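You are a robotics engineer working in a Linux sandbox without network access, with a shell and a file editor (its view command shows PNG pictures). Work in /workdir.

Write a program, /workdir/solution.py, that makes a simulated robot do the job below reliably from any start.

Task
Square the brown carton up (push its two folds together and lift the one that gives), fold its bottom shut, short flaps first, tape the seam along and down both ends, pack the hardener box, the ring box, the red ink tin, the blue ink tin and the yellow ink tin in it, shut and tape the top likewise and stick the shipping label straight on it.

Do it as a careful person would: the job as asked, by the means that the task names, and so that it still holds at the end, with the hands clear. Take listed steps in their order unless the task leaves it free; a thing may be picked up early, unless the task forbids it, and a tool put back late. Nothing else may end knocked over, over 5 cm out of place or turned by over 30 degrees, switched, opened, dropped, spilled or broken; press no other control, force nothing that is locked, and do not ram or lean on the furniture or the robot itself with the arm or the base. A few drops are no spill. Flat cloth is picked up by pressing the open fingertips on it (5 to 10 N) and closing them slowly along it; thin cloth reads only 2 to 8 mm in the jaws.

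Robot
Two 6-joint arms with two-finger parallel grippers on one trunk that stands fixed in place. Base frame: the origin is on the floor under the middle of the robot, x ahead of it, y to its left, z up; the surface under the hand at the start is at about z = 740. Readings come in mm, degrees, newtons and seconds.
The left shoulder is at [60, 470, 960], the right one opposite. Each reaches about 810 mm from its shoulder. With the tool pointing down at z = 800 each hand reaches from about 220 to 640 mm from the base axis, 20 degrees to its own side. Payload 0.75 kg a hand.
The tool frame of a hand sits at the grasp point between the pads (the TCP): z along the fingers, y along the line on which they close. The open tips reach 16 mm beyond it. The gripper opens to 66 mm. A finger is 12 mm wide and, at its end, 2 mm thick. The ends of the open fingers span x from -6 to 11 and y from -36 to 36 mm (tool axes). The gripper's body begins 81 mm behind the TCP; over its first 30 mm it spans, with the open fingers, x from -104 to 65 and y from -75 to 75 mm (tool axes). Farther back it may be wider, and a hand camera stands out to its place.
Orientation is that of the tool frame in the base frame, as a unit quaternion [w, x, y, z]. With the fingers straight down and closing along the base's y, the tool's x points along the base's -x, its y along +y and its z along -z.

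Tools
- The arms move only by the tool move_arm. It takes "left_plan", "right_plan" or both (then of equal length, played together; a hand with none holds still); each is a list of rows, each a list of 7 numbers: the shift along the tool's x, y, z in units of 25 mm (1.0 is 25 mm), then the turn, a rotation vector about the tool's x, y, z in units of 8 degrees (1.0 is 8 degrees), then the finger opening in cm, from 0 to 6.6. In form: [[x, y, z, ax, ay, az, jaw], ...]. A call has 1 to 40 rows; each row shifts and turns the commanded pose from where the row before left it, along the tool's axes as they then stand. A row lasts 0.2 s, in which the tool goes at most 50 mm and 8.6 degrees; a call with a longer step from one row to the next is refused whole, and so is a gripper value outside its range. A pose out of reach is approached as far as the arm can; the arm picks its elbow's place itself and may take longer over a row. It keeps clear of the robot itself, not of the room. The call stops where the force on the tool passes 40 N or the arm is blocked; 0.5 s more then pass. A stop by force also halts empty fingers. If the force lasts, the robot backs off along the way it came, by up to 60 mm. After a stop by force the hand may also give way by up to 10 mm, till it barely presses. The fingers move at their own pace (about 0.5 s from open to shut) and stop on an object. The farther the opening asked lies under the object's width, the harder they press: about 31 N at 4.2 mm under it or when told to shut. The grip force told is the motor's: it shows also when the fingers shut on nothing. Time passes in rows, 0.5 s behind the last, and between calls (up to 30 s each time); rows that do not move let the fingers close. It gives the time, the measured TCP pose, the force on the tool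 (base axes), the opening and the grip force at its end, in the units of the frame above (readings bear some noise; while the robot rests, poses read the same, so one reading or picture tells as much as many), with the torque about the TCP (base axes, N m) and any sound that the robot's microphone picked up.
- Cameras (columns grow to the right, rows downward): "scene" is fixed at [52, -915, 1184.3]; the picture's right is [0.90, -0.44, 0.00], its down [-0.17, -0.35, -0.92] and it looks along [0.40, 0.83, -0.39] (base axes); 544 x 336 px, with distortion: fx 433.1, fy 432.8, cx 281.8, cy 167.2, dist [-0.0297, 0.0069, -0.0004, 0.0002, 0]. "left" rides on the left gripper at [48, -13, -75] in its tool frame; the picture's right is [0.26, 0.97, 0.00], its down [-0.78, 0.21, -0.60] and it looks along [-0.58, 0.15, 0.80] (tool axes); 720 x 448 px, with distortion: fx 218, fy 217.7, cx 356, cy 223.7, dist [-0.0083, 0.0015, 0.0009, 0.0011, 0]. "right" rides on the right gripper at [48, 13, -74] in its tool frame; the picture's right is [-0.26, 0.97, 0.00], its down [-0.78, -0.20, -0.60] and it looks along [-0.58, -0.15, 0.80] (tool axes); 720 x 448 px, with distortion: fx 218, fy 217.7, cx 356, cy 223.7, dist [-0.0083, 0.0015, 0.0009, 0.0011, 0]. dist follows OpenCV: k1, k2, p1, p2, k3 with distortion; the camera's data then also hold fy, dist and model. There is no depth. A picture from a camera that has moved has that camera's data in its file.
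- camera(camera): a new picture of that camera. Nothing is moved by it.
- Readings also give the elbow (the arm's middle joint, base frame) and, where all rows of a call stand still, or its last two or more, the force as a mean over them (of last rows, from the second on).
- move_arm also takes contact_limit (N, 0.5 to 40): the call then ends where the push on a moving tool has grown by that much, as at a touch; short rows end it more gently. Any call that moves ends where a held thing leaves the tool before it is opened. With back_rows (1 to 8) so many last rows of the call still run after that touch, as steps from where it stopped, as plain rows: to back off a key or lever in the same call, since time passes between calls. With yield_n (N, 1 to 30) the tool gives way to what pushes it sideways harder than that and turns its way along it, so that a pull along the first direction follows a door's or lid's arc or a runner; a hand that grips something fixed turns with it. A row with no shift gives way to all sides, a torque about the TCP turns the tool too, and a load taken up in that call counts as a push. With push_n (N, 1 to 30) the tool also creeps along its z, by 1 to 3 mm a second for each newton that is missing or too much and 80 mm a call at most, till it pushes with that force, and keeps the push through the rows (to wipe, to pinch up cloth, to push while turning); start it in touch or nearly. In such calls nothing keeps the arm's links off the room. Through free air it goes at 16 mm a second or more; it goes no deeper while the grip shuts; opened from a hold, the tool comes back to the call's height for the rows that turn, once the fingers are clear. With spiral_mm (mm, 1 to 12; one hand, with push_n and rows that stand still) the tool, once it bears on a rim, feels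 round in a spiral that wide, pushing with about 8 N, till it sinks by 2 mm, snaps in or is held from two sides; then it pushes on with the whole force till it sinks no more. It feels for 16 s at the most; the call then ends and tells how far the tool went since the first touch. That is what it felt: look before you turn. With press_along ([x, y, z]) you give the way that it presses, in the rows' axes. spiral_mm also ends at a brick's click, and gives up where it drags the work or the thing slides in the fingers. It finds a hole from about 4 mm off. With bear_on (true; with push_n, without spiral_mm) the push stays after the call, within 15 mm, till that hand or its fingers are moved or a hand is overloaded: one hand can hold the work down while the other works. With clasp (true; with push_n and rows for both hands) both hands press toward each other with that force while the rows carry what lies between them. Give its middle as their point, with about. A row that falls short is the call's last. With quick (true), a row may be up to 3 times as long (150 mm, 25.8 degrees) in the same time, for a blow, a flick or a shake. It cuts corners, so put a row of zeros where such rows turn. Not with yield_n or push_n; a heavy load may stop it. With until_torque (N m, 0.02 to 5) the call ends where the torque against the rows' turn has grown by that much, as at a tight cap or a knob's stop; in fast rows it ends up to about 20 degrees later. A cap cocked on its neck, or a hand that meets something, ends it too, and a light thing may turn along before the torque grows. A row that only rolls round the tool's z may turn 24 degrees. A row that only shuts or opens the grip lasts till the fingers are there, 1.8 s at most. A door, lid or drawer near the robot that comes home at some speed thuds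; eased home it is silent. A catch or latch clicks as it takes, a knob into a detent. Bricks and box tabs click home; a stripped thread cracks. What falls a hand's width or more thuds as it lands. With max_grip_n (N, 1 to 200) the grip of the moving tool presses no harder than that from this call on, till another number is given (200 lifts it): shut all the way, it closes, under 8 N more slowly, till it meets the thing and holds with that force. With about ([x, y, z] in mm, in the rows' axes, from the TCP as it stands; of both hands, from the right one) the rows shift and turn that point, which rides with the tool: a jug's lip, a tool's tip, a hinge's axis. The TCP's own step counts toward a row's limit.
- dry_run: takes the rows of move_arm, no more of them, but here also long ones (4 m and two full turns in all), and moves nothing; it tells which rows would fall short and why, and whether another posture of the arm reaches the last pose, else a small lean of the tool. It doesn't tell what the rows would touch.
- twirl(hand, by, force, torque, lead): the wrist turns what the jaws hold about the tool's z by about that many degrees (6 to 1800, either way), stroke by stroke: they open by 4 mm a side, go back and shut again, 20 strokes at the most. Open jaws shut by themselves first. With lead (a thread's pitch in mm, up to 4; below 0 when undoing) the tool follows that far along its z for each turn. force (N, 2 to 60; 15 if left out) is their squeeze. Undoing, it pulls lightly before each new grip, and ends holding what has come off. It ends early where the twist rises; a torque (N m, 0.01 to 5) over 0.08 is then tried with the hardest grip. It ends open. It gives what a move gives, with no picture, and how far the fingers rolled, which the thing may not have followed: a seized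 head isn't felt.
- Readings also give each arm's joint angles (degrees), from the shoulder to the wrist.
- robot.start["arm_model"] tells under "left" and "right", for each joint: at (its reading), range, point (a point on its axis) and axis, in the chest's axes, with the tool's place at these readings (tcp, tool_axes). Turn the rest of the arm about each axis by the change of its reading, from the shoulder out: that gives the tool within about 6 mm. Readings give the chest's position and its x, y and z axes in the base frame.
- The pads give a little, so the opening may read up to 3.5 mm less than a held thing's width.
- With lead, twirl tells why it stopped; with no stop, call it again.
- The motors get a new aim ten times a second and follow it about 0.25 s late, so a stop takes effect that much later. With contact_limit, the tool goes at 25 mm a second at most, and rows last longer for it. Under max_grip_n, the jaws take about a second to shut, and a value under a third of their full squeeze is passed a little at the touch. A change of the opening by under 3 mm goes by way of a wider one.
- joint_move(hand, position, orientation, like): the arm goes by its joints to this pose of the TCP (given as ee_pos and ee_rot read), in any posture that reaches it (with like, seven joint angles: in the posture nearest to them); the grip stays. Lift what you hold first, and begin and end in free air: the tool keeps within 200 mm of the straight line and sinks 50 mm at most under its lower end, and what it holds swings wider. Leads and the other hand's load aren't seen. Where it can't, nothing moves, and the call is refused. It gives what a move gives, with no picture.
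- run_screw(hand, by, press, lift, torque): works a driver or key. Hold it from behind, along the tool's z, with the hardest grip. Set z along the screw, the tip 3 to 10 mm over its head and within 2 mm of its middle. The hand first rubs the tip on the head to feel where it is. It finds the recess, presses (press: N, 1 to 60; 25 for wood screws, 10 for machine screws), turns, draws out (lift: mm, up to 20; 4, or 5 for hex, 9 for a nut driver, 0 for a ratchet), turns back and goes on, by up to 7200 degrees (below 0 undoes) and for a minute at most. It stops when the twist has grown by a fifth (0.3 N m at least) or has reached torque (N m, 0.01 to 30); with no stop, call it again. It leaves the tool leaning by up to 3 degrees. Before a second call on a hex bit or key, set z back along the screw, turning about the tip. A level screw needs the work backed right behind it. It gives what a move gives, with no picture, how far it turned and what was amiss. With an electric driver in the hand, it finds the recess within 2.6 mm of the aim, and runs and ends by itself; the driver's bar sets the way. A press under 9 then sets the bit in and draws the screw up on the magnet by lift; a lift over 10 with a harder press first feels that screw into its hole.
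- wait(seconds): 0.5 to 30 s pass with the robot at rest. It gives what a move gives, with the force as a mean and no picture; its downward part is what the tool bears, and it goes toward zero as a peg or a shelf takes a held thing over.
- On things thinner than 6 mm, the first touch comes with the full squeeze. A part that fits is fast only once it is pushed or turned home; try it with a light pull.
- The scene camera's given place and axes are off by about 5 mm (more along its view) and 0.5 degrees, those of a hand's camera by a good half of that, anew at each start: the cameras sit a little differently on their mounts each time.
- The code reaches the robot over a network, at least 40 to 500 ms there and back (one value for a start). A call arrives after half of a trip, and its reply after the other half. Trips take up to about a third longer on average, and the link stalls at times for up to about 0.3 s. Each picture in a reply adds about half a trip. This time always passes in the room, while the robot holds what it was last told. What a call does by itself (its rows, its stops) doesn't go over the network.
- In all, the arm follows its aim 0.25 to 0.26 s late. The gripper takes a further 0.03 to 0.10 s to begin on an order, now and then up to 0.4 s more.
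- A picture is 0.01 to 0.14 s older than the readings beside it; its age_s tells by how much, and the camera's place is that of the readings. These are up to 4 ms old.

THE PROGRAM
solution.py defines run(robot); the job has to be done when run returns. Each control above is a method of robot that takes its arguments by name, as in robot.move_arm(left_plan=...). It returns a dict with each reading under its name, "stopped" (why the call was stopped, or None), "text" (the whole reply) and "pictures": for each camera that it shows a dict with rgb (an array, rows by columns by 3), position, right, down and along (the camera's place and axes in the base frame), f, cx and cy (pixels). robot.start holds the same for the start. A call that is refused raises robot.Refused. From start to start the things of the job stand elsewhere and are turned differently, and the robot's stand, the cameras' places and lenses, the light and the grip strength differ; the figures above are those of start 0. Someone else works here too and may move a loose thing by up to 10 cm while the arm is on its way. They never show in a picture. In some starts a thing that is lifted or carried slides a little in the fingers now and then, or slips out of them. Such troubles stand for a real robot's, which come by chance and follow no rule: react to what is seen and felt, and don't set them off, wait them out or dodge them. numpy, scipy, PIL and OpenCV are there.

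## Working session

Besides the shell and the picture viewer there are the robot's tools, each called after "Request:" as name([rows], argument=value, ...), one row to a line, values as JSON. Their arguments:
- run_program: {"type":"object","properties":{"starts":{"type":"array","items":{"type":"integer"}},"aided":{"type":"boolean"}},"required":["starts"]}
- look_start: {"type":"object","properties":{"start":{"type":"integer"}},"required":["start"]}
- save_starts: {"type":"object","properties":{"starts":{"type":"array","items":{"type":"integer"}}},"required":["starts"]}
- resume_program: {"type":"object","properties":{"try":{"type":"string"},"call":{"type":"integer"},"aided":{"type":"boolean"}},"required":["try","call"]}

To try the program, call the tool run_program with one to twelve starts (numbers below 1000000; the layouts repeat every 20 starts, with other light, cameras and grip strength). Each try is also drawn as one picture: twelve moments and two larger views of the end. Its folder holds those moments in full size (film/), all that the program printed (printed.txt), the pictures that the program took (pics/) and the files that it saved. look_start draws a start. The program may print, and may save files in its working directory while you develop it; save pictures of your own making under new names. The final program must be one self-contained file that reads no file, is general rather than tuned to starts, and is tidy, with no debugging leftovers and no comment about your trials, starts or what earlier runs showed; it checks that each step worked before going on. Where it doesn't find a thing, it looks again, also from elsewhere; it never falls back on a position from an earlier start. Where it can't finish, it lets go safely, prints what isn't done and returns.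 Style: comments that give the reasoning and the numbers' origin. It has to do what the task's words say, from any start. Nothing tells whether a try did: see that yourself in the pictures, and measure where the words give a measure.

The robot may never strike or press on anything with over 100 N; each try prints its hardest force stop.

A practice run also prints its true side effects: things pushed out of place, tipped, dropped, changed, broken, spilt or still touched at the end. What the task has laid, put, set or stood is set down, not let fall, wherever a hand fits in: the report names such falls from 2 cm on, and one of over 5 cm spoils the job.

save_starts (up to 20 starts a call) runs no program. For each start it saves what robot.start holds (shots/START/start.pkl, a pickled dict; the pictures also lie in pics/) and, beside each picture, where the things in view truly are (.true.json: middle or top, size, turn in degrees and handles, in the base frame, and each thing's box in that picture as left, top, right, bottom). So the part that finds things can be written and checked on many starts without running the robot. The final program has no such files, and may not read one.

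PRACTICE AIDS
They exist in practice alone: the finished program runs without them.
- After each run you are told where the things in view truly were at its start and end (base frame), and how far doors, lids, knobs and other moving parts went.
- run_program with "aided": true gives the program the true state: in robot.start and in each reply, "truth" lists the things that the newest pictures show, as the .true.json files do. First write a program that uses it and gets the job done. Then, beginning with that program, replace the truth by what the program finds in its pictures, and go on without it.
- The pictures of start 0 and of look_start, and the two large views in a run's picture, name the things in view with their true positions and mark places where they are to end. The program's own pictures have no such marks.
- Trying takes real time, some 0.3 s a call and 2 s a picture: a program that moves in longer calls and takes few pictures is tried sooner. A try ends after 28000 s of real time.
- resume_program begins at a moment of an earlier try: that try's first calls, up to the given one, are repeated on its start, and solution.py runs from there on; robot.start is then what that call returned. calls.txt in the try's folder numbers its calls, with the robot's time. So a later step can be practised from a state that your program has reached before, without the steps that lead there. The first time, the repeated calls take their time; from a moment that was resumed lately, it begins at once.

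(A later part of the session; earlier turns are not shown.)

```bash
cd /workdir; cat src/a_geom.py src/b_robot.py
```

```text
import cv2
import numpy as np
from scipy.optimize import least_squares
from scipy.spatial.transform import Rotation

# ----------------------------------------------------------------------------------------------
# Geometry. Lengths are in mm, angles in degrees, in the robot's base frame unless said otherwise.
# ----------------------------------------------------------------------------------------------

X, Y, Z = np.eye(3)
TABLE = 740.0


def vec(*numbers):
    return np.array(numbers, float)


def unit(v):
    v = np.asarray(v, float)
    return v / np.linalg.norm(v)


def rot(axis, degrees):
    return Rotation.from_rotvec(unit(axis) * np.radians(degrees)).as_matrix()


def rotvec(R):
    return np.degrees(Rotation.from_matrix(R).as_rotvec())


def from_rotvec(degrees):
    return Rotation.from_rotvec(np.radians(degrees)).as_matrix()


def cos(degrees):
    return np.cos(np.radians(degrees))


def sin(degrees):
    return np.sin(np.radians(degrees))


def atan2(y, x):
    return np.degrees(np.arctan2(y, x))


def rot_x(a):
    c, s = cos(a), sin(a)
    return np.array([[1, 0, 0], [0, c, -s], [0, s, c]])


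def rot_y(a):
    c, s = cos(a), sin(a)
    return np.array([[c, 0, s], [0, 1, 0], [-s, 0, c]])


def rot_z(a):
    c, s = cos(a), sin(a)
    return np.array([[c, -s, 0], [s, c, 0], [0, 0, 1]])


def wrap(degrees, period=360.0):
    return (degrees + period / 2) % period - period / 2


def heading(degrees):
    return vec(cos(degrees), sin(degrees), 0)


def axes(z, x):
    """The orientation whose z is `z` and whose x lies as near to `x` as it can."""
    z = unit(z)
    x = unit(np.asarray(x, float) - z * np.dot(x, z))
    return np.column_stack([x, np.cross(z, x), z])


class Pose:
    """A rigid frame: position p and rotation matrix R."""

    def __init__(self, p=(0, 0, 0), R=np.eye(3)):
        self.p = np.array(p, float)
        self.R = np.array(R, float)

    def __matmul__(self, other):
        if isinstance(other, Pose):
            return Pose(self.p + self.R @ other.p, self.R @ other.R)
        return np.asarray(other, float) @ self.R.T + self.p

    def inv(self):
        return Pose(-self.R.T @ self.p, self.R.T)

    def moved(self, shift):
        return Pose(self.p + shift, self.R)

    def ahead(self, mm):
        """Shifted along its own z: for a tool, along the fingers."""
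        return Pose(self.p + mm * self.R[:, 2], self.R)

    def turned(self, R, about=None):
        about = self.p if about is None else about
        return Pose(about + R @ (self.p - about), R @ self.R)

    def toward(self, other, part):
        return Pose(self.p + part * (other.p - self.p),
                    self.R @ from_rotvec(part * rotvec(self.R.T @ other.R)))

    @property
    def yaw(self):
        return atan2(self.R[1, 0], self.R[0, 0])


# Link lengths and joint ranges, as robot.start["arm_model"] gives them (its third joint is rigid).
UPPER_ARM = vec(59.55, 0, 300)
FOREARM = 300.0
HAND = 199.8
JOINT_MIN = vec(-175, -104, 2, -175, -105, -175)
JOINT_MAX = vec(175, 70, 178, 175, 126, 175)
SHOULDER = {"left": vec(60, 470, 960), "right": vec(60, -470, 960)}
MIRROR = {"left": -1.0, "right": 1.0}


def chain(side, q):
    """Tool pose, and a point on each joint's axis with that axis, at joint angles q."""
    s = MIRROR[side]
    R0 = rot_z(s * q[0])
    R1 = R0 @ rot_y(q[1])
    R2 = R1 @ rot_y(q[2])
    R3 = R2 @ rot_z(s * q[3])
    R5 = R3 @ rot_y(q[4]) @ rot_z(s * q[5])
    elbow = SHOULDER[side] + R1 @ UPPER_ARM
    wrist = elbow + FOREARM * R2[:, 2]
    points = np.array([SHOULDER[side], SHOULDER[side], elbow, wrist, wrist, wrist])
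    joint_axes = np.array([s * Z, R0[:, 1], R0[:, 1], s * R2[:, 2], R3[:, 1], s * R5[:, 2]])
    return Pose(wrist + HAND * R5[:, 2], R5), points, joint_axes


def forward(side, q):
    return chain(side, q)[0]


def jacobian(side, q):
    """Rows: the TCP's velocity (m) and spin per radian of each joint."""
    tool, points, joint_axes = chain(side, q)
    return np.vstack([np.cross(joint_axes, (tool.p - points) / 1000).T, joint_axes.T])


def inverse(side, pose, near=None):
    """Joint angles for a tool pose, elbow up. Of the two wrist postures it gives the one nearest
    to `near`, or the one with the wrist bent forward. Out of reach, the arm is stretched."""
    s = MIRROR[side]
    w = pose.p - HAND * pose.R[:, 2] - SHOULDER[side]
    bearing = atan2(w[1], w[0])
    upper, offset = np.linalg.norm(UPPER_ARM), atan2(UPPER_ARM[0], UPPER_ARM[2])
    bend = np.degrees(np.arccos(np.clip(
        (w @ w - upper ** 2 - FOREARM ** 2) / (2 * upper * FOREARM), -1, 1)))
    lean = atan2(np.hypot(w[0], w[1]), w[2]) - atan2(FOREARM * sin(bend), upper + FOREARM * cos(bend))
    arm = [s * bearing, lean - offset, bend + offset]
    M = (rot_z(bearing) @ rot_y(lean + bend)).T @ pose.R
    roll, pitch = atan2(M[1, 2], M[0, 2]), atan2(np.hypot(M[0, 2], M[1, 2]), M[2, 2])
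    spin = atan2(M[2, 1], -M[2, 0])
    postures = [vec(*arm, s * roll, pitch, s * spin),
                vec(*arm, wrap(s * roll + 180), -pitch, wrap(s * spin + 180))]
    if near is None:
        return postures[0]
    return min(postures, key=lambda q: np.abs(wrap(q - near)).sum())


def joint_margin(q):
    """Degrees to the nearest joint limit; the elbow's is where the arm is stretched (11.2)."""
    return min((q - JOINT_MIN).min(), (JOINT_MAX - q).min(), q[2] - 12.0)


# ----------------------------------------------------------------------------------------------
# The arms
# ----------------------------------------------------------------------------------------------

SIDES = ("left", "right")
OPEN = 66.0
TIP = 16.0                      # the fingertips lie this far beyond the TCP
DOWN = axes(-Z, -X)

# A joint stops short of its command by its friction (degrees, from command minus reading in slow
# free moves); the two lifting joints also hang a little below it.
FRICTION = vec(0.22, 0.6, 0.52, 0.15, 0.12, 0.35)
DROOP = vec(0, -0.2, -0.1, 0, 0, 0)
# Degrees that a joint gives per N m (command minus reading against the force, pushing on things).
COMPLIANCE = vec(0.75, 0.28, 0.25, 0.55, 0.33, 3.0)


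class Trouble(Exception):
    """A step could not be done."""


def gravity_torques(side, q):
    """N m about each joint from the weight of three links of about 0.8 kg."""
    tool, points, joint_axes = chain(side, q)
    shoulder, elbow, wrist = points[1:4]
    middles = [(1, shoulder + 0.72 * (elbow - shoulder)), (2, elbow + 0.62 * (wrist - elbow)),
               (5, wrist + 0.5 * (tool.p - wrist))]
    torques = np.zeros(6)
    for last, middle in middles:
        about = (np.cross((middle - points) / 1000, -8.0 * Z) * joint_axes).sum(1)
        torques[:last + 1] += about[:last + 1]
    return torques


class Arm:
    """One arm. `pose` and `goal` are where the tool truly is and is meant to be; `aim` is the
    pose that the robot has been commanded, which leads the goal by the friction and by `bias`."""

    def __init__(self, side, reply):
        self.side = side
        self.offsets = np.zeros(6)          # true joint angle minus reading
        self.sag = np.zeros(6)              # the same, per N m of the arm's weight
        self.mount = Pose()                 # the camera's true pose in its told one
        self.bias = np.zeros(6)
        self.lead = np.zeros(6)
        self.touch_point = TIP * Z          # where the tool touches the work (tool frame)
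        self.load, self.load_point = 0.0, np.zeros(3)
        self.held = None                    # balls round what the hand holds (tool frame)
        self.jaw = OPEN
        self.read(reply)
        self.restart()

    def read(self, reply):
        s = self.side
        self.q = np.delete(np.array(reply[s + "_joint angles"], float), 2)
        self.force = np.array(reply.get(s + "_mean force", reply[s + "_wrist_force"]), float)
        self.width = reply[s + "_width"]

    def restart(self):
        """After a stop the robot takes the measured pose as its command."""
        self.goal_q = self.q.copy()
        self.push = np.zeros(3)
        self.aim = forward(self.side, self.q)

    def error(self, q):
        return self.offsets + self.sag * gravity_torques(self.side, q)

    @property
    def pose(self):
        return forward(self.side, self.q + self.error(self.q))

    @property
    def goal(self):
        return forward(self.side, self.goal_q + self.error(self.goal_q))

    def joints_for(self, pose, near=None):
        q = inverse(self.side, pose, near)
        return q - self.error(q)

    def give(self, q, force, at):
        """How far the joints give when the tool's point `at` pushes with a force."""
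        lever = forward(self.side, q).R @ at / 1000
        return COMPLIANCE * (jacobian(self.side, q).T @ np.r_[force, np.cross(lever, force)])

    def shortfall(self):
        """What the touch point lacks of its goal (mm), and the push that would make up for it."""
        lack = self.goal @ self.touch_point - self.pose @ self.touch_point
        here = forward(self.side, self.q) @ self.touch_point
        yields = np.column_stack([forward(self.side, self.q + self.give(self.q, force, self.touch_point))
                                  @ self.touch_point - here for force in (X, Y, Z)])
        # The added 1 mm/N keeps the push small along a stretched arm, which hardly yields.
        return lack, np.linalg.solve(yields + np.eye(3), lack)

    def row_to(self, q, push):
        """The row that takes the command on to joint angles q, pushing with a force."""
        self.lead = np.clip(self.lead + 4 * (q - self.goal_q), -FRICTION, FRICTION)
        self.goal_q, self.push = q, push
        ahead = (self.lead + DROOP + self.bias + self.give(q, push, self.touch_point)
                 + self.give(q, self.load * Z, self.load_point))
        step = self.aim.inv() @ forward(self.side, q + ahead)
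        step = Pose().toward(step, 1 / max(1, np.linalg.norm(step.p) / 49, np.linalg.norm(rotvec(step.R)) / 8.5))
        self.aim = self.aim @ step
        return [*map(float, step.p / 25), *map(float, rotvec(step.R) / 8), self.jaw / 10]


class Press(Pose):
    """A goal at which the tool also pushes with a force (N, base axes)."""

    def __init__(self, pose, force):
        super().__init__(pose.p, pose.R)
        self.force = np.array(force, float)


class Swing:
    """A goal that is reached by turning the joints evenly, not along a straight line."""

    def __init__(self, pose, near=None):
        self.pose, self.near = pose, near


class Rig:
    def __init__(self, robot):
        self.robot = robot
        self.arms = {side: Arm(side, robot.start) for side in SIDES}
        self.left, self.right = self.arms["left"], self.arms["right"]

    def leg(self, arm, q, goal, count):
        """Joint angles of `count` rows from q to a goal."""
        parts = np.arange(1, count + 1) / count
        if isinstance(goal, Swing):
            goal = arm.joints_for(goal.pose, goal.near)
        if not isinstance(goal, Pose):
            return [q + part * (goal - q) for part in parts]
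        start, track = forward(arm.side, q + arm.error(q)), []
        for part in parts:
            q = arm.joints_for(start.toward(goal, part), q)
            track.append(q)
        return track

    def move(self, left=None, right=None, step=36.0, turn=6.5, **options):
        """Take one or both hands through their goals together, by at most `step` mm and `turn`
        degrees a row (the rest up to the robot's 50 mm and 8.6 degrees is for the friction lead).
        Gives the reason if the robot stopped on the way."""
        ways = {self.arms[s]: w if isinstance(w, list) else [w]
                for s, w in zip(SIDES, (left, right)) if w is not None}
        tracks = {arm: [(arm.goal_q, arm.push)] for arm in ways}
        for k in range(max(map(len, ways.values()))):
            goals = {arm: way[min(k, len(way) - 1)] for arm, way in ways.items()}
            pushes = {arm: getattr(goal, "force", np.zeros(3)) for arm, goal in goals.items()}
            count = int(1 + max(np.linalg.norm(pushes[arm] - tracks[arm][-1][1]) for arm in ways) // 5)
            while True:
                legs = {arm: self.leg(arm, tracks[arm][-1][0], goals[arm], count) for arm in ways}
                excess = 0.0
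                for arm, leg in legs.items():
                    poses = [forward(arm.side, q) for q in [tracks[arm][-1][0]] + leg]
                    for a, b in zip(poses, poses[1:]):
                        excess = max(excess, np.linalg.norm(b.p - a.p) / step,
                                     np.linalg.norm(rotvec(a.R.T @ b.R)) / turn)
                if excess <= 1.02:
                    break
                count = max(count + 1, int(count * excess))
            for arm, leg in legs.items():
                tracks[arm] += zip(leg, np.linspace(tracks[arm][-1][1], pushes[arm], count + 1)[1:])
        for arm, track in tracks.items():
            worst = min((q for q, _ in track[1:]), key=joint_margin)
            if joint_margin(worst) < 0.5:
                raise Trouble(f"the {arm.side} arm does not reach {forward(arm.side, worst).p.round()} ({worst.round()})")
        for first in range(1, len(next(iter(tracks.values()))), 40):
            stopped = self.send({arm: track[first:first + 40] for arm, track in tracks.items()}, options)
            if stopped:
                return stopped
        return None

    def work(self, limit=8.0, within=5.0, step=10.0, **ways):
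        """Like move, against work that resists: the arms yield by up to 7 mm a newton, so after
        each goal they push harder, by `limit` N at most, toward what they lack of it."""
        extra = {side: np.zeros(3) for side in ways}
        for goals in zip(*ways.values()):
            for _ in range(3):
                self.move(step=step, **{side: Press(goal, getattr(goal, "force", 0) + extra[side])
                                        for side, goal in zip(ways, goals)})
                worst = 0.0
                for side in ways:
                    lack, push = self.arms[side].shortfall()
                    worst = max(worst, np.linalg.norm(lack))
                    extra[side] += 0.9 * push
                    extra[side] /= max(1, np.linalg.norm(extra[side]) / limit)
                print("   work", worst, extra)
                if worst < within:
                    break
        return worst

    def send(self, tracks, options):
        plans = {arm.side + "_plan": [arm.row_to(*row) for row in track] for arm, track in tracks.items()}
        reply = self.robot.move_arm(**plans, **options)
        for arm in self.arms.values():
            arm.read(reply)
        stopped = reply["stopped"] or ("out of reach" if "out of reach" in reply["text"] else None)
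        if stopped:
            for arm in self.arms.values():
                arm.restart()
        return stopped

    def stay(self, arm, rows=1, **options):
        return self.send({arm: [(arm.goal_q, arm.push)] * rows}, options)

    def settle(self, *arms, within=2.0, tries=2):
        """In free air: make up for what the joints still lack of their goal."""
        for _ in range(tries):
            off = [arm for arm in arms if np.linalg.norm(arm.pose.p - arm.goal.p) > within
                   or np.abs(arm.q - arm.goal_q).max() > 0.4 * within]
            if not off:
                return
            tracks = {}
            for arm in off:
                lack = arm.goal_q - arm.q
                arm.bias += 0.6 * np.clip(lack, -4, 4)
                tracks[arm] = [(arm.q + lack / 2, arm.push), (arm.goal_q, arm.push)]
                arm.goal_q = arm.q
            self.send(tracks, {})

    def grip(self, arm, opening, **options):
        arm.jaw = opening
        self.stay(arm, **options)
        return arm.width

    def look(self, camera):
        view = View(self.robot.camera(camera=camera)["pictures"][camera])
        if camera in self.arms:
            arm = self.arms[camera]
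            view.arm, view.q, view.opening = arm, arm.q, arm.width
            view.on_tool = forward(camera, arm.q).inv() @ view.pose
            view.pose = arm.pose @ view.on_tool @ arm.mount
        return view
```

```bash
cd /workdir; cat src/c_view.py src/d_room.py src/e_carton.py src/dev.py
```

```text
# ----------------------------------------------------------------------------------------------
# Pictures
# ----------------------------------------------------------------------------------------------

class View:
    """One picture with its lens and the pose of its camera (x right, y down, z along)."""

    def __init__(self, picture):
        self.rgb = np.ascontiguousarray(picture["rgb"])
        self.height, self.width = self.rgb.shape[:2]
        self.focal = vec(picture["f"], picture.get("fy", picture["f"]))
        self.centre = vec(picture["cx"], picture["cy"])
        self.dist = np.array(picture.get("dist", np.zeros(5)), float)
        self.pose = Pose(picture["position"], axes(picture["along"], picture["right"]))

    def project(self, points, pose=None):
        """Pixels of base-frame points. Points behind the camera land far outside the picture."""
        c = (pose or self.pose).inv() @ np.asarray(points, float)
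        xy = np.clip(c[..., :2] / np.maximum(c[..., 2:], 1e-3), -20, 20)
        x, y = xy[..., 0], xy[..., 1]
        k1, k2, p1, p2, k3 = self.dist
        r2 = np.minimum(x * x + y * y, 5.0)
        gain = 1 + r2 * (k1 + r2 * (k2 + r2 * k3))
        bent = np.stack([x * gain + 2 * p1 * x * y + p2 * (r2 + 2 * x * x),
                         y * gain + p1 * (r2 + 2 * y * y) + 2 * p2 * x * y], -1)
        return np.where(c[..., 2:] > 1, bent * self.focal + self.centre, -1e4)

    def rays(self, pixels, pose=None):
        K = np.array([[self.focal[0], 0, self.centre[0]], [0, self.focal[1], self.centre[1]], [0, 0, 1]])
        xy = cv2.undistortPoints(np.asarray(pixels, float).reshape(-1, 1, 2), K, self.dist)[:, 0]
        return np.column_stack([xy, np.ones(len(xy))]) @ (pose or self.pose).R.T

    def on_plane(self, pixels, point, normal=Z, pose=None):
        """Where the rays through pixels meet a plane."""
        rays, eye = self.rays(pixels, pose), (pose or self.pose).p
        return eye + rays * ((point - eye) @ normal / (rays @ normal))[:, None]

    def at_height(self, pixels, z, pose=None):
        return self.on_plane(pixels, z * Z, Z, pose)

    def inside(self, pixels, margin=2):
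        return ((pixels[..., 0] >= margin) & (pixels[..., 0] < self.width - 1 - margin)
                & (pixels[..., 1] >= margin) & (pixels[..., 1] < self.height - 1 - margin))


def sample(image, pixels):
    """The image's values at pixels (any shape x 2), interpolated."""
    flat = np.asarray(pixels, np.float32).reshape(-1, 2)
    parts = [cv2.remap(image, flat[i:i + 30000, None], None, cv2.INTER_LINEAR,
                       borderMode=cv2.BORDER_REPLICATE) for i in range(0, len(flat), 30000)]
    return np.concatenate(parts).reshape(pixels.shape[:-1] + image.shape[2:])


# ----------------------------------------------------------------------------------------------
# Clearance: the arms are sets of balls, everything else a set of blocks.
# ----------------------------------------------------------------------------------------------

def block(frame, x, y, z):
    """A block from its extents along a frame's axes, as (pose of its middle, half sizes)."""
    low, high = np.sort(np.array([x, y, z], float), axis=1).T
    return frame @ Pose((low + high) / 2), (high - low) / 2


TABLE_BLOCK = block(Pose(), (0, 1500), (-1500, 1500), (TABLE - 300, TABLE))
STAND_BLOCK = block(Pose(), (-300, 170), (-700, 700), (500, 833))


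def hand_balls(side, opening):
    """x, y, z and radius in the tool frame, measured in pictures of one hand by the other.
    The first FINGER_BALLS of them are the fingers."""
    balls = []
    for z, half_width, r in ((12, 7, 2.5), (3, 10, 4), (-10, 14, 6.5), (-28, 20, 10), (-52, 27, 14)):
        balls += [(a * (half_width - r), b * (opening / 2 + r), z, r) for a in (-1, 1) for b in (-1, 1)]
    balls += [(x, y, -86, 14) for x in (-7, 7) for y in np.linspace(-65, 65, 9)]
    balls += [(x, y, z, 16) for x, z in ((-99, -111), (-104, -119), (-76, -122), (-78, -129)) for y in (-11, 11)]
    balls += [(-52, 0, -125, 16), (-12, 0, -115, 33), (30, 0, -90, 12), (52, 13 * MIRROR[side], -82, 14),
              (0, 0, -160, 38), (0, 0, -HAND, 40)]
    return np.array(balls, float)


FINGER_BALLS = 20


def arm_balls(side, q, opening, held=None):
    """The balls of the hand, of what it holds and of the two links, in the base frame."""
    tool, points, _ = chain(side, q)
    balls = hand_balls(side, opening)
    if held is not None:
        balls = np.vstack([balls, held])
    links = np.vstack([np.linspace(points[3], points[2], 7)[1:], np.linspace(points[2], points[1], 6)[1:4]])
    return np.vstack([np.column_stack([tool @ balls[:, :3], balls[:, 3]]),
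                      np.column_stack([links, np.full(len(links), 40.0)])])


def gap_to_blocks(balls, blocks):
    if not blocks:
        return np.inf
    middles = np.array([pose.p for pose, _ in blocks])
    turns = np.array([pose.R for pose, _ in blocks])
    halves = np.array([half for _, half in blocks])
    beyond = np.abs((balls[None, :, :3] - middles[:, None]) @ turns) - halves[:, None]
    distance = np.linalg.norm(np.maximum(beyond, 0), axis=2) + np.minimum(beyond.max(2), 0)
    return (distance - balls[:, 3]).min()


def gap_between(balls, others):
    distance = np.linalg.norm(balls[:, None, :3] - others[None, :, :3], axis=2)
    return (distance - balls[:, None, 3] - others[None, :, 3]).min()


def ease(arm, poses, blocks, opening=OPEN, held=None, touched=(), others=None, near=None):
    """How freely an arm passes through tool poses: the least of its gaps (mm) and joint margins
    (degrees), with the joint angles at the first pose. The fingers may meet the `touched` blocks.
    Of the two wrist postures it takes the better, or the one nearest to `near`."""
    first = inverse(arm.side, poses[0], near)
    flipped = np.r_[first[:3], wrap(first[3] + 180), -first[4], wrap(first[5] + 180)]
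    best = None
    for start in ([first, flipped] if near is None else [first]):
        track = [start]
        for pose in poses[1:]:
            q = inverse(arm.side, pose, track[-1])
            track.append(track[-1] + wrap(q - track[-1]))
        # With the wrist straight, its two rolls line up and must spin to follow a small turn.
        margin = min(min(joint_margin(q - arm.offsets) - 4, abs(q[4])) for q in track)
        if best is None or margin > best[0] + 10 or margin > best[0] < 10:
            best = margin, track
    room, track = best
    for q in track:
        if room < -30:
            break
        balls = arm_balls(arm.side, q, opening, held)
        room = min(room, gap_to_blocks(balls, [STAND_BLOCK, *blocks]),
                   gap_to_blocks(balls[FINGER_BALLS:], [TABLE_BLOCK, *touched]))
        if others is not None:
            room = min(room, gap_between(balls, others) - 10)
    return room, track[0]


# About how far the hand's farthest part goes (mm) for each degree of each joint.
SWEEP = vec(10, 10, 8, 3.5, 3.8, 2)


def route(start, end, gap, wanted=25.0):
    """Joint angles to pass on the way from start to end so that gap(q) stays over `wanted`; near
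    the two ends it may be as small as it is there. Two trees of free moves grow till they meet."""
    ends = [(q, gap(q) - 2) for q in (start, end)]

    def apart(a, b):
        return np.linalg.norm((a - b) * SWEEP, axis=-1)

    def clear(q):
        return gap(q) >= min(wanted, *(there + 0.1 * apart(q, at) for at, there in ends))

    def reach(a, b):
        last = a
        for q in np.linspace(a, b, int(apart(a, b) / 15) + 2)[1:]:
            if not clear(q):
                return last, False
            last = q
        return b, True

    if reach(start, end)[1]:
        return [end]
    chance = np.random.default_rng(0)
    trees = [[start]], [[end]]
    for k in range(1500):
        spread = min(10 + k / 3, 90)
        aim = chance.uniform(np.maximum(np.minimum(start, end) - spread, JOINT_MIN + 12),
                             np.minimum(np.maximum(start, end) + spread, JOINT_MAX - 6))
        for tree in (trees[k % 2], trees[1 - k % 2]):
            branch = tree[np.argmin(apart(np.array([branch[-1] for branch in tree]), aim))]
            aim, met = reach(branch[-1], aim)
            tree.append(branch + [aim])
        if met:
            rest, way = trees[0][-1][1:] + trees[1][-1][-2::-1], [start]
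            while rest:
                skip = next((i for i in range(len(rest) - 1, 0, -1) if reach(way[-1], rest[i])[1]), 0)
                way.append(rest[skip])
                rest = rest[skip + 1:]
            return way[1:]
    raise Trouble("an arm finds no free way")


def travel(rig, arm, end, blocks):
    """Take an arm through free air to a pose or to joint angles, clear of the other arm too."""
    if isinstance(end, Pose):
        end = arm.joints_for(end)
    other = rig.right if arm is rig.left else rig.left
    others = arm_balls(other.side, other.q + other.offsets, other.width, other.held)
    blocks = [TABLE_BLOCK, STAND_BLOCK, *blocks]

    def gap(q):
        balls = arm_balls(arm.side, q + arm.offsets, arm.jaw, arm.held)
        return min(gap_to_blocks(balls, blocks), gap_between(balls, others) - 10)

    return rig.move(**{arm.side: route(arm.goal_q, end, gap)})


def attitude(lean, azimuth, spin):
    """The tool pointing down, its x turned to the heading `spin`, then leaned so that its body
    goes toward the heading `azimuth`."""
    return rot(heading(azimuth + 90), lean) @ axes(-Z, heading(spin))


# ----------------------------------------------------------------------------------------------
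# The carton. Squared up, its frame sits in its middle: x from the left end wall to the right one,
# z toward its top.
# ----------------------------------------------------------------------------------------------

BOARD = 3.5
HALF_LENGTH, HALF_WIDTH = 113.75, 83.3      # to the walls' outer faces
SHORT_HINGE, LONG_HINGE = 46.5, 50.5        # from the middle to the flaps' creases
FLAP = 80.0


def flap_frame(box, end, outward, angle):
    """A flap's frame: origin in the middle of its crease, x along the crease, y out of its outer
    face, z toward its free edge. `end` is 1 (top) or -1, `outward` its wall's normal in the
    carton's frame, `angle` 0 open and 90 shut."""
    short = abs(outward[0]) > 0.5
    crease = outward * ((HALF_LENGTH if short else HALF_WIDTH) - BOARD / 2)
    along = end * Z * cos(angle) - outward * sin(angle)
    face = outward * cos(angle) + end * Z * sin(angle)
    return box @ Pose(crease + end * (SHORT_HINGE if short else LONG_HINGE) * Z,
                      np.column_stack([np.cross(face, along), face, along]))


def flap_block(box, end, outward, angle):
    half = 77 if abs(outward[0]) > 0.5 else 110
    return block(flap_frame(box, end, outward, angle), (-half, half), (-BOARD / 2, BOARD / 2), (0, FLAP))


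def wall_blocks(box):
    x, y, z = (-HALF_LENGTH, HALF_LENGTH), (-HALF_WIDTH, HALF_WIDTH), (-LONG_HINGE, LONG_HINGE)
    return ([block(box, (s * HALF_LENGTH, s * (HALF_LENGTH - BOARD)), y, z) for s in (-1, 1)]
            + [block(box, x, (s * HALF_WIDTH, s * (HALF_WIDTH - BOARD)), z) for s in (-1, 1)])


def carton_blocks(box, top=(0, 0), bottom=(0, 0)):
    """Walls and flaps; `top` and `bottom` are the angles of the short and of the long flaps."""
    return wall_blocks(box) + [flap_block(box, end, s * outward, angle)
                               for end, angles in ((1, top), (-1, bottom))
                               for outward, angle in zip((X, Y), angles) for s in (-1, 1)]


import pickle as _pk, time as _tm
class Logged:
    """Development wrapper: logs every call."""
    def __init__(self, robot, base=0):
        self._r=robot; self.start=robot.start; self.Refused=robot.Refused; self.n=base; self.log=[]; self.truth={}
        self._take(robot.start); self.last=robot.start; self.t0=_tm.time()
    def _take(self,r):
        self.fresh=r.get('truth',[])
        for t in self.fresh:
            self.truth[t['name']]=t
    def note(self,rig):
        self.log[-1]['aim']={s:(a.aim.p.copy(),a.aim.R.copy()) for s,a in rig.arms.items()}
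    def __getattr__(self,name):
        f=getattr(self._r,name)
        def call(**kw):
            self.n+=1
            r=f(**kw); self._take(r); self.last=r
            e={k:v for k,v in r.items() if k!='pictures'}
            e['pictures']={}
            for c,p in r.get('pictures',{}).items():
                fn=f'c{self.n:03d}_{c}.png'; cv2.imwrite(fn,p['rgb'][:,:,::-1])
                e['pictures'][c]={**{k:v for k,v in p.items() if k!='rgb'},'file':fn}
            self.log.append(dict(n=self.n,call=name,kw=kw,reply=e,wall=_tm.time()-self.t0))
            for ln in r.get('text','').split('\n'):
                if 'out of reach' in ln: print(f'[{self.n}]',ln[:200])
            if r.get('stopped'): print(f'[{self.n}] stopped:',r['stopped'])
            for k in r:
                if 'sound' in k or 'hear' in k: print(f'[{self.n}]',k,r[k])
            return r
        return call
    def dump(self):
        _pk.dump(dict(start={k:v for k,v in self.start.items()},log=self.log),open('log.pkl','wb'))
np.set_printoptions(precision=1,suppress=True,linewidth=200)

CAL4={'left':([-1.0,-0.84,1.86,2.85,-1.09,1.3],[0,0.02,-0.21,0.6,0.02,0],[1.6,3.06,-2.2],[-0.05,0.15,0.06]),
      'right':([0.92,-0.8,0.72,-1.19,-2.05,-0.19],[0,0.11,-0.08,1.05,0.15,0],[-1.39,-3.04,-0.14],[-0.22,0.16,0.14])}
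def set_cal(rig,cal):
    for s,(o,g,p,r) in cal.items():
        a=rig.arms[s]; a.offsets=vec(*o); a.sag=vec(*g); a.mount=Pose(p,from_rotvec(r))
def checkpoint(rig,name,extra=None):
    r=rig.robot
    if r.log and r.log[-1]['call']!='move_arm': rig.stay(rig.left)
    def enc(o):
        if isinstance(o,Rig): return ('RIG',)
        if isinstance(o,Arm): return ('ARM',o.side)
        if isinstance(o,View): return None
        if isinstance(o,dict): return {k:enc(v) for k,v in o.items()}
        if isinstance(o,list): return [enc(v) for v in o]
        if type(o).__name__ in globals() and hasattr(o,'__dict__'): return ('OBJ',type(o).__name__,enc(o.__dict__))
        return o
    _pk.dump(dict(n=r.n,arms={s:enc(a.__dict__) for s,a in rig.arms.items()},truth=r.truth,extra=enc(extra)),open(f'ck_{name}.pkl','wb'))
    print(f'CHECKPOINT {name} call {r.n} t={r.last.get("time")}')
def restore(robot,path):
    d=_pk.load(open('/workdir/runs/'+path,'rb'))
    robot=Logged(robot,d['n']); robot.truth={**d['truth'],**robot.truth}; rig=Rig(robot)
    def dec(o):
        if isinstance(o,tuple) and len(o) and isinstance(o[0],str):
            if o[0]=='RIG': return rig
            if o[0]=='ARM': return rig.arms[o[1]]
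            if o[0]=='OBJ':
                x=object.__new__(globals()[o[1]]); x.__dict__.update(dec(o[2])); return x
        if isinstance(o,dict): return {k:dec(v) for k,v in o.items()}
        if isinstance(o,list): return [dec(v) for v in o]
        return o
    for s,a in rig.arms.items(): a.__dict__.update(dec(d['arms'][s]))
    return rig,dec(d['extra'])
def tell(rig,tag='',cam=None):
    r=rig.robot
    if cam:
        for c in cam.split(): rig.look(c)
    T=r.truth; fresh={t['name'] for t in r.fresh}
    s=f'[{r.n}] {tag}:'
    for a in rig.arms.values(): s+=f' {a.side[0].upper()} err{a.pose.p-a.goal.p} F{a.force.round()} w{a.width:.0f}'
    def now(n):
        n='brown carton '+n
        return ('%.0f'%T[n]['now']+('' if n in fresh else '?')) if n in T else '-'
    if 'brown carton' in T:
        c=T['brown carton']; s+=f" | C{[int(v) for v in c['centre']]}{'' if 'brown carton' in fresh else '?'} y{c['yaw']:.0f} t{c['tilt']}"
        s+=' W '+now('left wall')+'/'+now('right wall')+' B '+' '.join(now(k+' bottom flap') for k in ('left','right','front','back'))+' T '+' '.join(now(k+' top flap') for k in ('left','right','front','back'))
    print(s)
def run(robot):
    if RESUME: rig,st=restore(robot,RESUME)
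    else: rig,st=Rig(Logged(robot)),{}
    try: main(rig,st)
    except Exception:
        import traceback; print(traceback.format_exc()[-900:])
    finally: rig.robot.dump()
RESUME=None
def tip(p,R): return Pose(p,R).ahead(-TIP)
CAM_ON_TOOL={'left':Pose([48,-13,-75],axes([-.58,.15,.8],[.26,.97,0])),'right':Pose([48,13,-74],axes([-.58,-.15,.8],[-.26,.97,0]))}
def watch(side,eye,target,up=Z):
    """tool pose that puts the target in the finger-free upper part of the picture"""
    d=unit(target-eye); R=axes(d,up)@rot_y(10)
    return Pose(eye-R@CAM_ON_TOOL[side].p,R)
def at(p,R,c): return Pose(p-R@vec(*c),R)
def true_box(rig):
    T=rig.robot.truth; c=lambda n: vec(*T['brown carton'+n]['centre'])
    x=unit(c(' right wall')-c(' left wall')); mid=(c(' right wall')+c(' left wall'))/2
    y=mid-c(' back wall')
    return Pose(mid,axes(np.cross(x,y),x))
ITEMS=[block(Pose([546,110,740]),(-60,60),(-60,60),(0,76)),block(Pose([409,-526,740],rot_z(10)),(-154,154),(-63,63),(0,58)),block(Pose([350,150,740]),(-120,120),(-135,150),(0,40)),block(Pose([779,-220,740]),(-90,90),(-200,200),(0,270))]
def upside(rig):
    T=rig.robot.truth; c=lambda n: vec(*T['brown carton'+n]['centre'])
    x=c(' right wall')-c(' left wall'); return Pose([*((c(' right wall')+c(' left wall'))/2)[:2],870.5],rot_z(atan2(x[1],x[0]))@rot_x(180))
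def gun(p,l,phi):
    xg=-(l*cos(phi)+Z*sin(phi)); n=np.cross(l,-Z)
    return Pose(p,axes(n,xg))
def gshow(rig,tag,grasp,cams='scene'):
    tell(rig,tag,cams); g=rig.robot.truth['red tape gun']; print('      gun',g['centre'],g['tilt'],'err',vec(*g['centre'])-(rig.right.pose@grasp.inv())@vec(-141.5,50.5,0),[t for t in rig.robot.fresh if 'tape' in t['name'] and 'gun' not in t['name']])
GUN_BALLS=np.array([(0,0,z,14) for z in (-14,14)]+[(-35,15,-10,25),(-105.5,58.5,0,60)]+[(x,33.5,0,20) for x in (-185,-215,-245,-278)],float)
def held_gun(grasp): return np.column_stack([grasp.inv()@GUN_BALLS[:,:3],GUN_BALLS[:,3]])
```

```bash
cd /workdir; for f in e25 e26 e27 e28; do echo "== $f"; cat exp/$f.py; done; cat tools/mock.py tools/mont.py tools/lib.py build.sh
```

```text
== e25

RESUME='034_start4/ck_folded.pkl'
def main(rig,st):
    L,R=rig.left,rig.right
    B=upside(rig); u=B.R[:,0]; l=-u; az=B.yaw+180; box=carton_blocks(B,bottom=(90,49))
    rig.move(left=L.goal.moved(Z*30),right=R.goal.moved(Z*30))
    G=Pose([409,-526,769],rot_z(10))@Pose([141.5,-50.5,0])
    tau=38; grasp=Pose([-203,33.5,-7],axes(-Z*cos(tau)+X*sin(tau),X)); P=G@grasp
    R.jaw=50; travel(rig,R,P.moved(Z*70),box+ITEMS); rig.settle(R)
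    rig.move(right=P,step=12); rig.settle(R); rig.grip(R,0); gshow(rig,'grip',grasp,'right')
    tau=53; grasp=Pose([-203,33.5,-7],axes(-Z*cos(tau)+X*sin(tau),X))
    R.load,R.load_point=4,grasp.inv()@vec(-120,45,0); R.touch_point=grasp.inv().p
    rig.move(right=P.moved(Z*80),step=10); rig.move(right=P.moved(Z*150)); R.held=held_gun(grasp)
    L.jaw=66; hold=lambda h: at(B.p+l*70+Z*(52.5+h),attitude(33,az,az),(6,0,16))
    travel(rig,L,hold(70),box+ITEMS); rig.settle(L)
    E=B.p+u*113.75+Z*52.3
    P=gun(E+u*40-Z*60,l,105)@grasp; print(R.joints_for(P))
    travel(rig,R,P,box+[ITEMS[0],ITEMS[2],ITEMS[3]]); rig.settle(R); gshow(rig,'hover',grasp,'scene left right')
    checkpoint(rig,'hover')
    rig.work(left=[Press(hold(h),-F*Z) for h,F in ((40,2),(20,7),(0,15))]); gshow(rig,'held',grasp,'scene left')
    checkpoint(rig,'held')
    B=upside(rig); E=B.p+u*113.75+Z*52.3
    rig.move(right=[gun(E+u*13-Z*60,l,105)@grasp,Press(gun(E+u*12-Z*60,l,105)@grasp,5*l)],step=6); gshow(rig,'press',grasp)
    rig.move(right=Press(gun(E+u*12-Z*5,l,105)@grasp,5*l),step=6); gshow(rig,'up',grasp)
    rig.move(right=[Press(gun(E+12*(u*cos(a)+Z*sin(a)),l,105)@grasp,-5*(u*cos(a)+Z*sin(a))) for a in (0,30,60,90)],step=6); gshow(rig,'edge',grasp)
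    rig.move(right=Press(gun(E+12*Z+l*60,l,105)@grasp,-5*Z),step=6); gshow(rig,'top',grasp,'scene left right')
    checkpoint(rig,'top')
== e26

RESUME='035_start4/ck_held.pkl'
def main(rig,st):
    L,R=rig.left,rig.right
    B=upside(rig); u=B.R[:,0]; l=-u; E=B.p+u*113.75+Z*52.3
    tau=58; grasp=Pose([-208.7,33.5,-13.5],axes(-Z*cos(tau)+X*sin(tau),X)); R.touch_point=grasp.inv().p
    rig.move(right=gun(E+u*20-Z*80,l,100)@grasp,step=10); rig.settle(R)
    z=-80
    for F in (3,6,9,12):
        rig.move(right=Press(gun(E+u*12+Z*z,l,100)@grasp,F*l),step=6); rig.stay(R,5); z+=15
        rig.move(right=Press(gun(E+u*12+Z*z,l,100)@grasp,F*l),step=6); gshow(rig,f'F{F}',grasp); print('      lack',R.shortfall())
    checkpoint(rig,'wall')
    rig.move(right=Press(gun(E+u*12+Z*0,l,100)@grasp,4*l),step=6); gshow(rig,'up',grasp); print('      lack',R.shortfall())
    rig.move(right=gun(E+u*12+Z*30,l,100)@grasp,step=6); gshow(rig,'free',grasp); print('      lack',R.shortfall())
    checkpoint(rig,'free')
== e27

RESUME='036_start4/ck_free.pkl'
def main(rig,st):
    L,R=rig.left,rig.right
    B=upside(rig); u=B.R[:,0]; l=-u; E=B.p+u*113.75+Z*52.3
    tau=58; grasp=Pose([-208.7,33.5,-13.5],axes(-Z*cos(tau)+X*sin(tau),X))
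    def G(s,z,phi): return gun(E+l*s+Z*z,l,phi)@grasp
    rig.move(right=[G(8,22,100),G(8,13,100),Press(G(8,12,100),-7*Z)],step=6); gshow(rig,'top',grasp); print('      lack',R.shortfall())
    for s,F in ((40,7),(70,5),(100,3)):
        rig.move(right=[Press(R.goal,-F*Z),Press(G(s,12,100),-F*Z)],step=6); gshow(rig,f's{s}',grasp); print('      lack',R.shortfall())
    P=L.goal; rig.move(left=[P,P.moved(Z*40)],step=8); gshow(rig,'left off',grasp,'scene left')
    rig.move(left=P.moved(Z*60+l*150)); travel(rig,L,watch('left',B.p+l*300+Z*130+X*130,B.p+l*110+Z*40),ITEMS+carton_blocks(B,bottom=(90,90)))
    checkpoint(rig,'half')
    rig.move(right=[Press(R.goal,-7*Z),Press(G(218,12,100),-7*Z)],step=8); gshow(rig,'end',grasp,'scene left'); print('      lack',R.shortfall())
    checkpoint(rig,'end')
    rig.move(right=[G(220,14,100),G(285,14,100)],step=8); gshow(rig,'out',grasp,'scene left')
    for s,z,phi in ((285,-10,100),(283,-25,100),(280,-36,100)):
        rig.move(right=G(s,z,phi),step=8); gshow(rig,f'{z}',grasp,'left'); print('      lack',R.shortfall())
    checkpoint(rig,'low')
    rig.move(right=[G(300,-25,105),G(300,30,105)],step=8); gshow(rig,'away',grasp,'scene left')
== e28

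RESUME='037_start4/ck_end.pkl'
def main(rig,st):
    L,R=rig.left,rig.right
    B=upside(rig); u=B.R[:,0]; l=-u; E=B.p+u*113.75+Z*52.3
    tau=58; grasp=Pose([-208.7,33.5,-13.5],axes(-Z*cos(tau)+X*sin(tau),X))
    def G(s,z,phi): return gun(E+l*(227.5+s)+Z*z,l,phi)@grasp
    travel(rig,L,watch('left',B.p+l*190+Z*40+B.R[:,1]*190,B.p+l*130+Z*20),ITEMS+carton_blocks(B,bottom=(90,90)))
    rig.move(right=[G(-8,14,100),G(35,14,90),G(45,-45,80)],step=8); gshow(rig,'out',grasp,'left')
    checkpoint(rig,'out')
    for s in (36,30,24,18,12):
        rig.move(right=G(s,-45,80),step=3); gshow(rig,f'{s}',grasp,'left')
    checkpoint(rig,'low')
    rig.move(right=[G(50,-45,80),G(50,20,80)],step=8); gshow(rig,'away',grasp,'scene left')
#!/usr/bin/env python3
"""mock.py [start] : run solution.py on a purely kinematic robot (finds reach errors and bugs)."""
import sys,os,pickle,json,glob,time
os.makedirs('/workdir/tmp/mock',exist_ok=True); os.chdir('/workdir/tmp/mock')
g={'__name__':'sol'}; exec(compile(open('/workdir/solution.py').read(),'solution.py','exec'),g); globals().update({k:v for k,v in g.items() if not k.startswith('__')})
s=int(sys.argv[1]) if len(sys.argv)>1 else 4
class Mock:
    class Refused(Exception): pass
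    def __init__(self):
        self.start=pickle.load(open(f'/workdir/shots/{s}/start.pkl','rb')); self.t=0
        self.start['truth']=[t for f in glob.glob(f'/workdir/shots/{s}/pics/*.true.json') for t in json.load(open(f))['things']]
        self.q={k:np.delete(self.start[k+'_joint angles'],2) for k in SIDES}; self.aim={k:forward(k,self.q[k]) for k in SIDES}; self.w={k:66 for k in SIDES}
        if g.get('RESUME'):
            d=pickle.load(open('/workdir/runs/'+g['RESUME'],'rb')); self.start['truth']=list(d['truth'].values())
            for k in SIDES: a=d['arms'][k]; self.q[k]=a['q']; self.aim[k]=Pose(a['aim'][2]['p'],a['aim'][2]['R']); self.w[k]=a['width']
    def reply(self):
        r=dict(self.start,stopped=None,text='',pictures={},time=self.t)
        for k in SIDES: r[k+'_joint angles']=list(np.insert(self.q[k],2,0)); r[k+'_width']=self.w[k]; r[k+'_mean force']=[0,0,0]
        return r
    def move_arm(self,**kw):
        for k in SIDES:
            for row in kw.get(k+'_plan',[]):
                self.aim[k]=self.aim[k]@Pose(vec(*row[:3])*25,from_rotvec(vec(*row[3:6])*8)); self.w[k]=row[6]*10
                self.q[k]=inverse(k,self.aim[k],self.q[k])
                if joint_margin(self.q[k])<0: print('MOCK: command beyond the joints',k,self.q[k])
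        self.t+=0.8+0.2*len(kw.get('left_plan') or kw['right_plan'])
        return self.reply()
    def wait(self,seconds): self.t+=seconds; return self.reply()
    def camera(self,camera): return dict(self.reply(),pictures={camera:self.start['pictures'][camera]})
g['tell']=lambda *a,**k: None
m=Mock(); t=time.time(); g['run'](m); print('mock: robot time %.0f s, cpu %.1f s'%(m.t,time.time()-t))
#!/usr/bin/env python3
"""mont.py out cols scale files...  (file may be name:x0,y0,x1,y1 for a crop; suffix @r rotates 180)"""
import sys,os
from PIL import Image,ImageDraw
out,cols,sc=sys.argv[1],int(sys.argv[2]),float(sys.argv[3])
ims=[]
for f in sys.argv[4:]:
    rot=f.endswith('@r'); f=f[:-2] if rot else f
    crop=None
    if ':' in f: f,c=f.split(':'); crop=tuple(map(int,c.split(',')))
    im=Image.open(f).convert('RGB')
    if crop: im=im.crop(crop)
    if rot: im=im.rotate(180)
    im=im.resize((int(im.width*sc),int(im.height*sc)),Image.LANCZOS)
    ImageDraw.Draw(im).text((3,3),os.path.basename(f)[:-4],fill=(255,255,0))
    ims.append(im)
w=max(i.width for i in ims);h=max(i.height for i in ims)
M=Image.new('RGB',(w*cols,h*((len(ims)+cols-1)//cols)))
for k,i in enumerate(ims): M.paste(i,(k%cols*w,k//cols*h))
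M.save(out)
import pickle,sys,glob,json,os
for _f in sorted(glob.glob('/workdir/src/[a-y]_*.py')): exec(compile(open(_f).read(),_f,'exec'))
np.set_printoptions(precision=1,suppress=True,linewidth=200)
def load(run):
    d=pickle.load(open(run+'/log.pkl','rb'))
    return d['start'],d['log']
def pic(run,e):
    (c,p),=e['reply']['pictures'].items()
    return c,dict(p,rgb=cv2.imread(run+'/'+p['file'])[:,:,::-1])
def aims(st,L):
    """yield (entry, {side:(q,q_aim)}) for the move calls of a whole (not resumed) run"""
    A={s:forward(s,np.delete(st[s+'_joint angles'],2)) for s in SIDES}
    for e in L:
        if e['call']!='move_arm': continue
        r=e['reply'];o={}
        for s in SIDES:
            q=np.delete(r[s+'_joint angles'],2)
            for row in e['kw'].get(s+'_plan',[]): A[s]=A[s]@Pose(vec(*row[:3])*25,from_rotvec(vec(*row[3:6])*8))
            if r['stopped']: A[s]=forward(s,q)
            o[s]=(q,inverse(s,A[s],q))
        yield e,o
#!/bin/bash
# build.sh exp/foo.py : library parts + dev wrapper + experiment -> solution.py
cd /workdir; cat src/[a-c]_*.py $(ls src/[d-y]_*.py 2>/dev/null) src/dev.py "$@" > solution.py; python3 -m py_compile solution.py
```

```bash
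cd /workdir; ls runs; ls runs/037_start4; cat runs/037_start4/printed.txt | head -60; ls tmp pics
```

```text
002_start1
003_start0
004_start0
005_start0
005_start4
006_start4
007_start4
008_start4
009_start4
010_start4
011_start4
012_start4
013_start4
014_start4
015_start4
016_start4
017_start4
018_start4
019_start4
020_start4
021_start4
022_start4
023_start4
024_start4
025_start4
026_start4
027_start4
028_start4
029_start4
030_start4
031_start4
032_start4
033_start4
034_start4
035_start4
036_start4
037_start4
c247_scene.png
c249_scene.png
c251_scene.png
c253_scene.png
c255_scene.png
c256_left.png
c260_scene.png
c261_left.png
c264_scene.png
c265_left.png
c267_left.png
c269_left.png
c271_left.png
c274_scene.png
c275_left.png
calls.txt
ck_end.pkl
ck_half.pkl
ck_low.pkl
film
film.png
log.pkl
pics
printed.txt
solution.py
[247] top: L err[2.7 0.7 2.2] F[-2.  3. 21.] w65 R err[ 1.5 -3.4 -1.4] F[ 2. -0.  2.] w22 | C[289, -164, 871] y-74 t90 W 90/90 B 94 93 90 90 T 0 -0 -0 3?
      gun [417.0, -321.0, 1063.0] 89 err [-1.1 -1.7 -1.1] []
      lack (array([-2. ,  7.4,  2.7]), array([-0.3,  1.5,  0.7]))
[249] s40: L err[2.7 0.7 2.2] F[-2.  4. 21.] w65 R err[ 10.5 -18.3   2. ] F[-1. -8.  2.] w22 | C[289, -164, 871] y-74 t90 W 90/90 B 94 93 90 90 T 0 -0 -0 3?
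      gun [419.0, -310.0, 1068.0] 89 err [-1.2 -5.   0.5] []
      lack (array([-17.7,  27. ,   1.5]), array([-4.2,  4.9,  0.2]))
[251] s70: L err[2.7 0.7 2.2] F[-2.  4. 22.] w65 R err[ 17.  -27.5   6.2] F[  1. -12.   2.] w24 | C[289, -164, 871] y-74 t90 W 90/90 B 94 93 90 90 T 0 -0 -0 3?
      gun [419.0, -295.0, 1074.0] 88 err [-1.3 -8.6  2.3] []
      lack (array([-30. ,  39.7,  -1.2]), array([-7. ,  6.9, -0.6]))
[252] heard snap, rip
[253] s100: L err[2.7 0.7 2.2] F[-2.  4. 21.] w65 R err[ 1.9 -0.7  2.7] F[-2. -3. -3.] w22 | C[289, -164, 871] y-74 t90 W 90/90 B 94 93 90 90 T 0 -0 -0 3?
      gun [393.0, -227.0, 1067.0] 90 err [-1.5 -0.2 -0.9] []
      lack (array([-5. ,  1.3, -2. ]), array([-1.3, -0. , -0.4]))
[256] left off: L err[ 1.7  1.4 -3.3] F[-1. -0. -3.] w66 R err[ 1.8 -0.2  2.5] F[-2. -2. -3.] w22 | C[289, -164, 871] y-74 t90 W 90/90 B 94 93 90 90 T 0? -0 -0 3?
      gun [393.0, -226.0, 1067.0] 90 err [-1.4  0.4 -0.7] []
CHECKPOINT half call 258 t=331.6
[259] heard rip, rip, rip
[261] end: L err[ 1.7 -1.3  2.6] F[-3.  1.  1.] w66 R err[2.2 0.8 1.6] F[-2. -5.  0.] w22 | C[288, -164, 872] y-74 t90 W 90/90? B 94 92 90 90 T 0 -0? -0? 3
      gun [362.0, -110.0, 1066.0] 90 err [-1.6  1.8 -0.8] []
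      lack (array([-6.1,  0.6, -0.6]), array([-1.5, -0.5,  0.2]))
CHECKPOINT end call 262 t=336.6
[265] out: L err[ 2.1 -0.8  3.1] F[-4.  2.  1.] w66 R err[-1.3  1.9  4.5] F[-3. -5. -8.] w22 | C[288, -164, 871] y-74 t90 W 90/90? B 94 92 90 90 T 0 -0? -0? 2
      gun [341.0, -44.0, 1071.0] 90 err [-1.   1.5 -0.7] []
[267] -10: L err[ 2.1 -0.8  3.1] F[-4.  2.  0.] w66 R err[-0.2  3.8  0.4] F[ 4.  8. -0.] w22 | C[288, -164, 871] y-74 t90 W 90/90? B 94 92 90 90 T 0 -0? -0? 2
      gun [342.0, -43.0, 1044.0] 90 err [-0.9  0.9  0.3] []
      lack (array([-3.4, -3.5,  0.2]), array([-1.2, -1.7,  0.8]))
[269] -25: L err[ 2.5 -1.   3.5] F[-3.  1.  1.] w66 R err[-1.7  4.6 -0.7] F[ 4.  7. -2.] w22 | C[288, -164, 871] y-74 t90 W 90/90? B 94 92 90 90 T 0 -0? -0? 2
      gun [340.0, -44.0, 1027.0] 90 err [-1.8  1.2 -0.6] []
      lack (array([-1.3, -3.8,  1.4]), array([-0.9, -1.7,  1.1]))
[271] -36: L err[ 2.5 -1.   3.5] F[-4.  1.  1.] w66 R err[-2.7  5.3  4.3] F[3. 7. 0.] w22 | C[288, -164, 871] y-74 t90 W 90/90? B 94 92 90 90 T 0 -0? -0? 2
      gun [341.0, -45.0, 1021.0] 90 err [-1.   1.6 -0.4] []
      lack (array([-1.1, -6.7, -4.2]), array([-0.8, -1.9, -0.4]))
CHECKPOINT low call 272 t=344.1
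[275] away: L err[ 2.8 -1.1  3.1] F[-3.  1.  1.] w66 R err[-1.2  2.1  4.1] F[-4. -5. -8.] w22 | C[288, -164, 871] y-74 t90 W 90/90? B 94 92 90 90 T 0 -0? -0? 2
      gun [339.0, -40.0, 1080.0] 90 err [-2.2  1.5 -0.3] []
pics:

tmp:
cal.py
g003.png
g005.png
g007.png
hand.py
k.py
k2.py
k3.py
k4.py
lay.py
m.png
m2.png
mock
pnp.pkl
pnp.py
reach.py
rect.py
sc0.png
sc1.png
sum.py
```

View /workdir/start0/pics/000_scene.png

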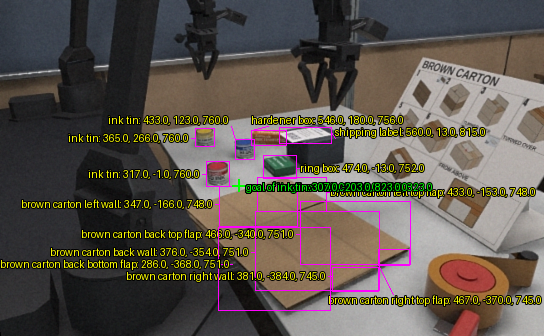

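```bash
cd /workdir/runs/037_start4; python3 ../../tools/mont.py /workdir/tmp/m.png 3 1.0 c261_left.png:100,0,620,330 c265_left.png:100,0,620,330 c267_left.png:100,0,620,330 c269_left.png:100,0,620,330 c271_left.png:100,0,620,330 c275_left.png:100,0,620,330; ls film; ls ../003_start0 | head -50
```

```text
00_290s.png
01_305s.png
02_315s.png
03_318s.png
04_320s.png
05_322s.png
06_322s.png
07_324s.png
08_336s.png
09_339s.png
10_346s.png
11_347s.png
calls.txt
film
film.png
pics
printed.txt
solution.py
```

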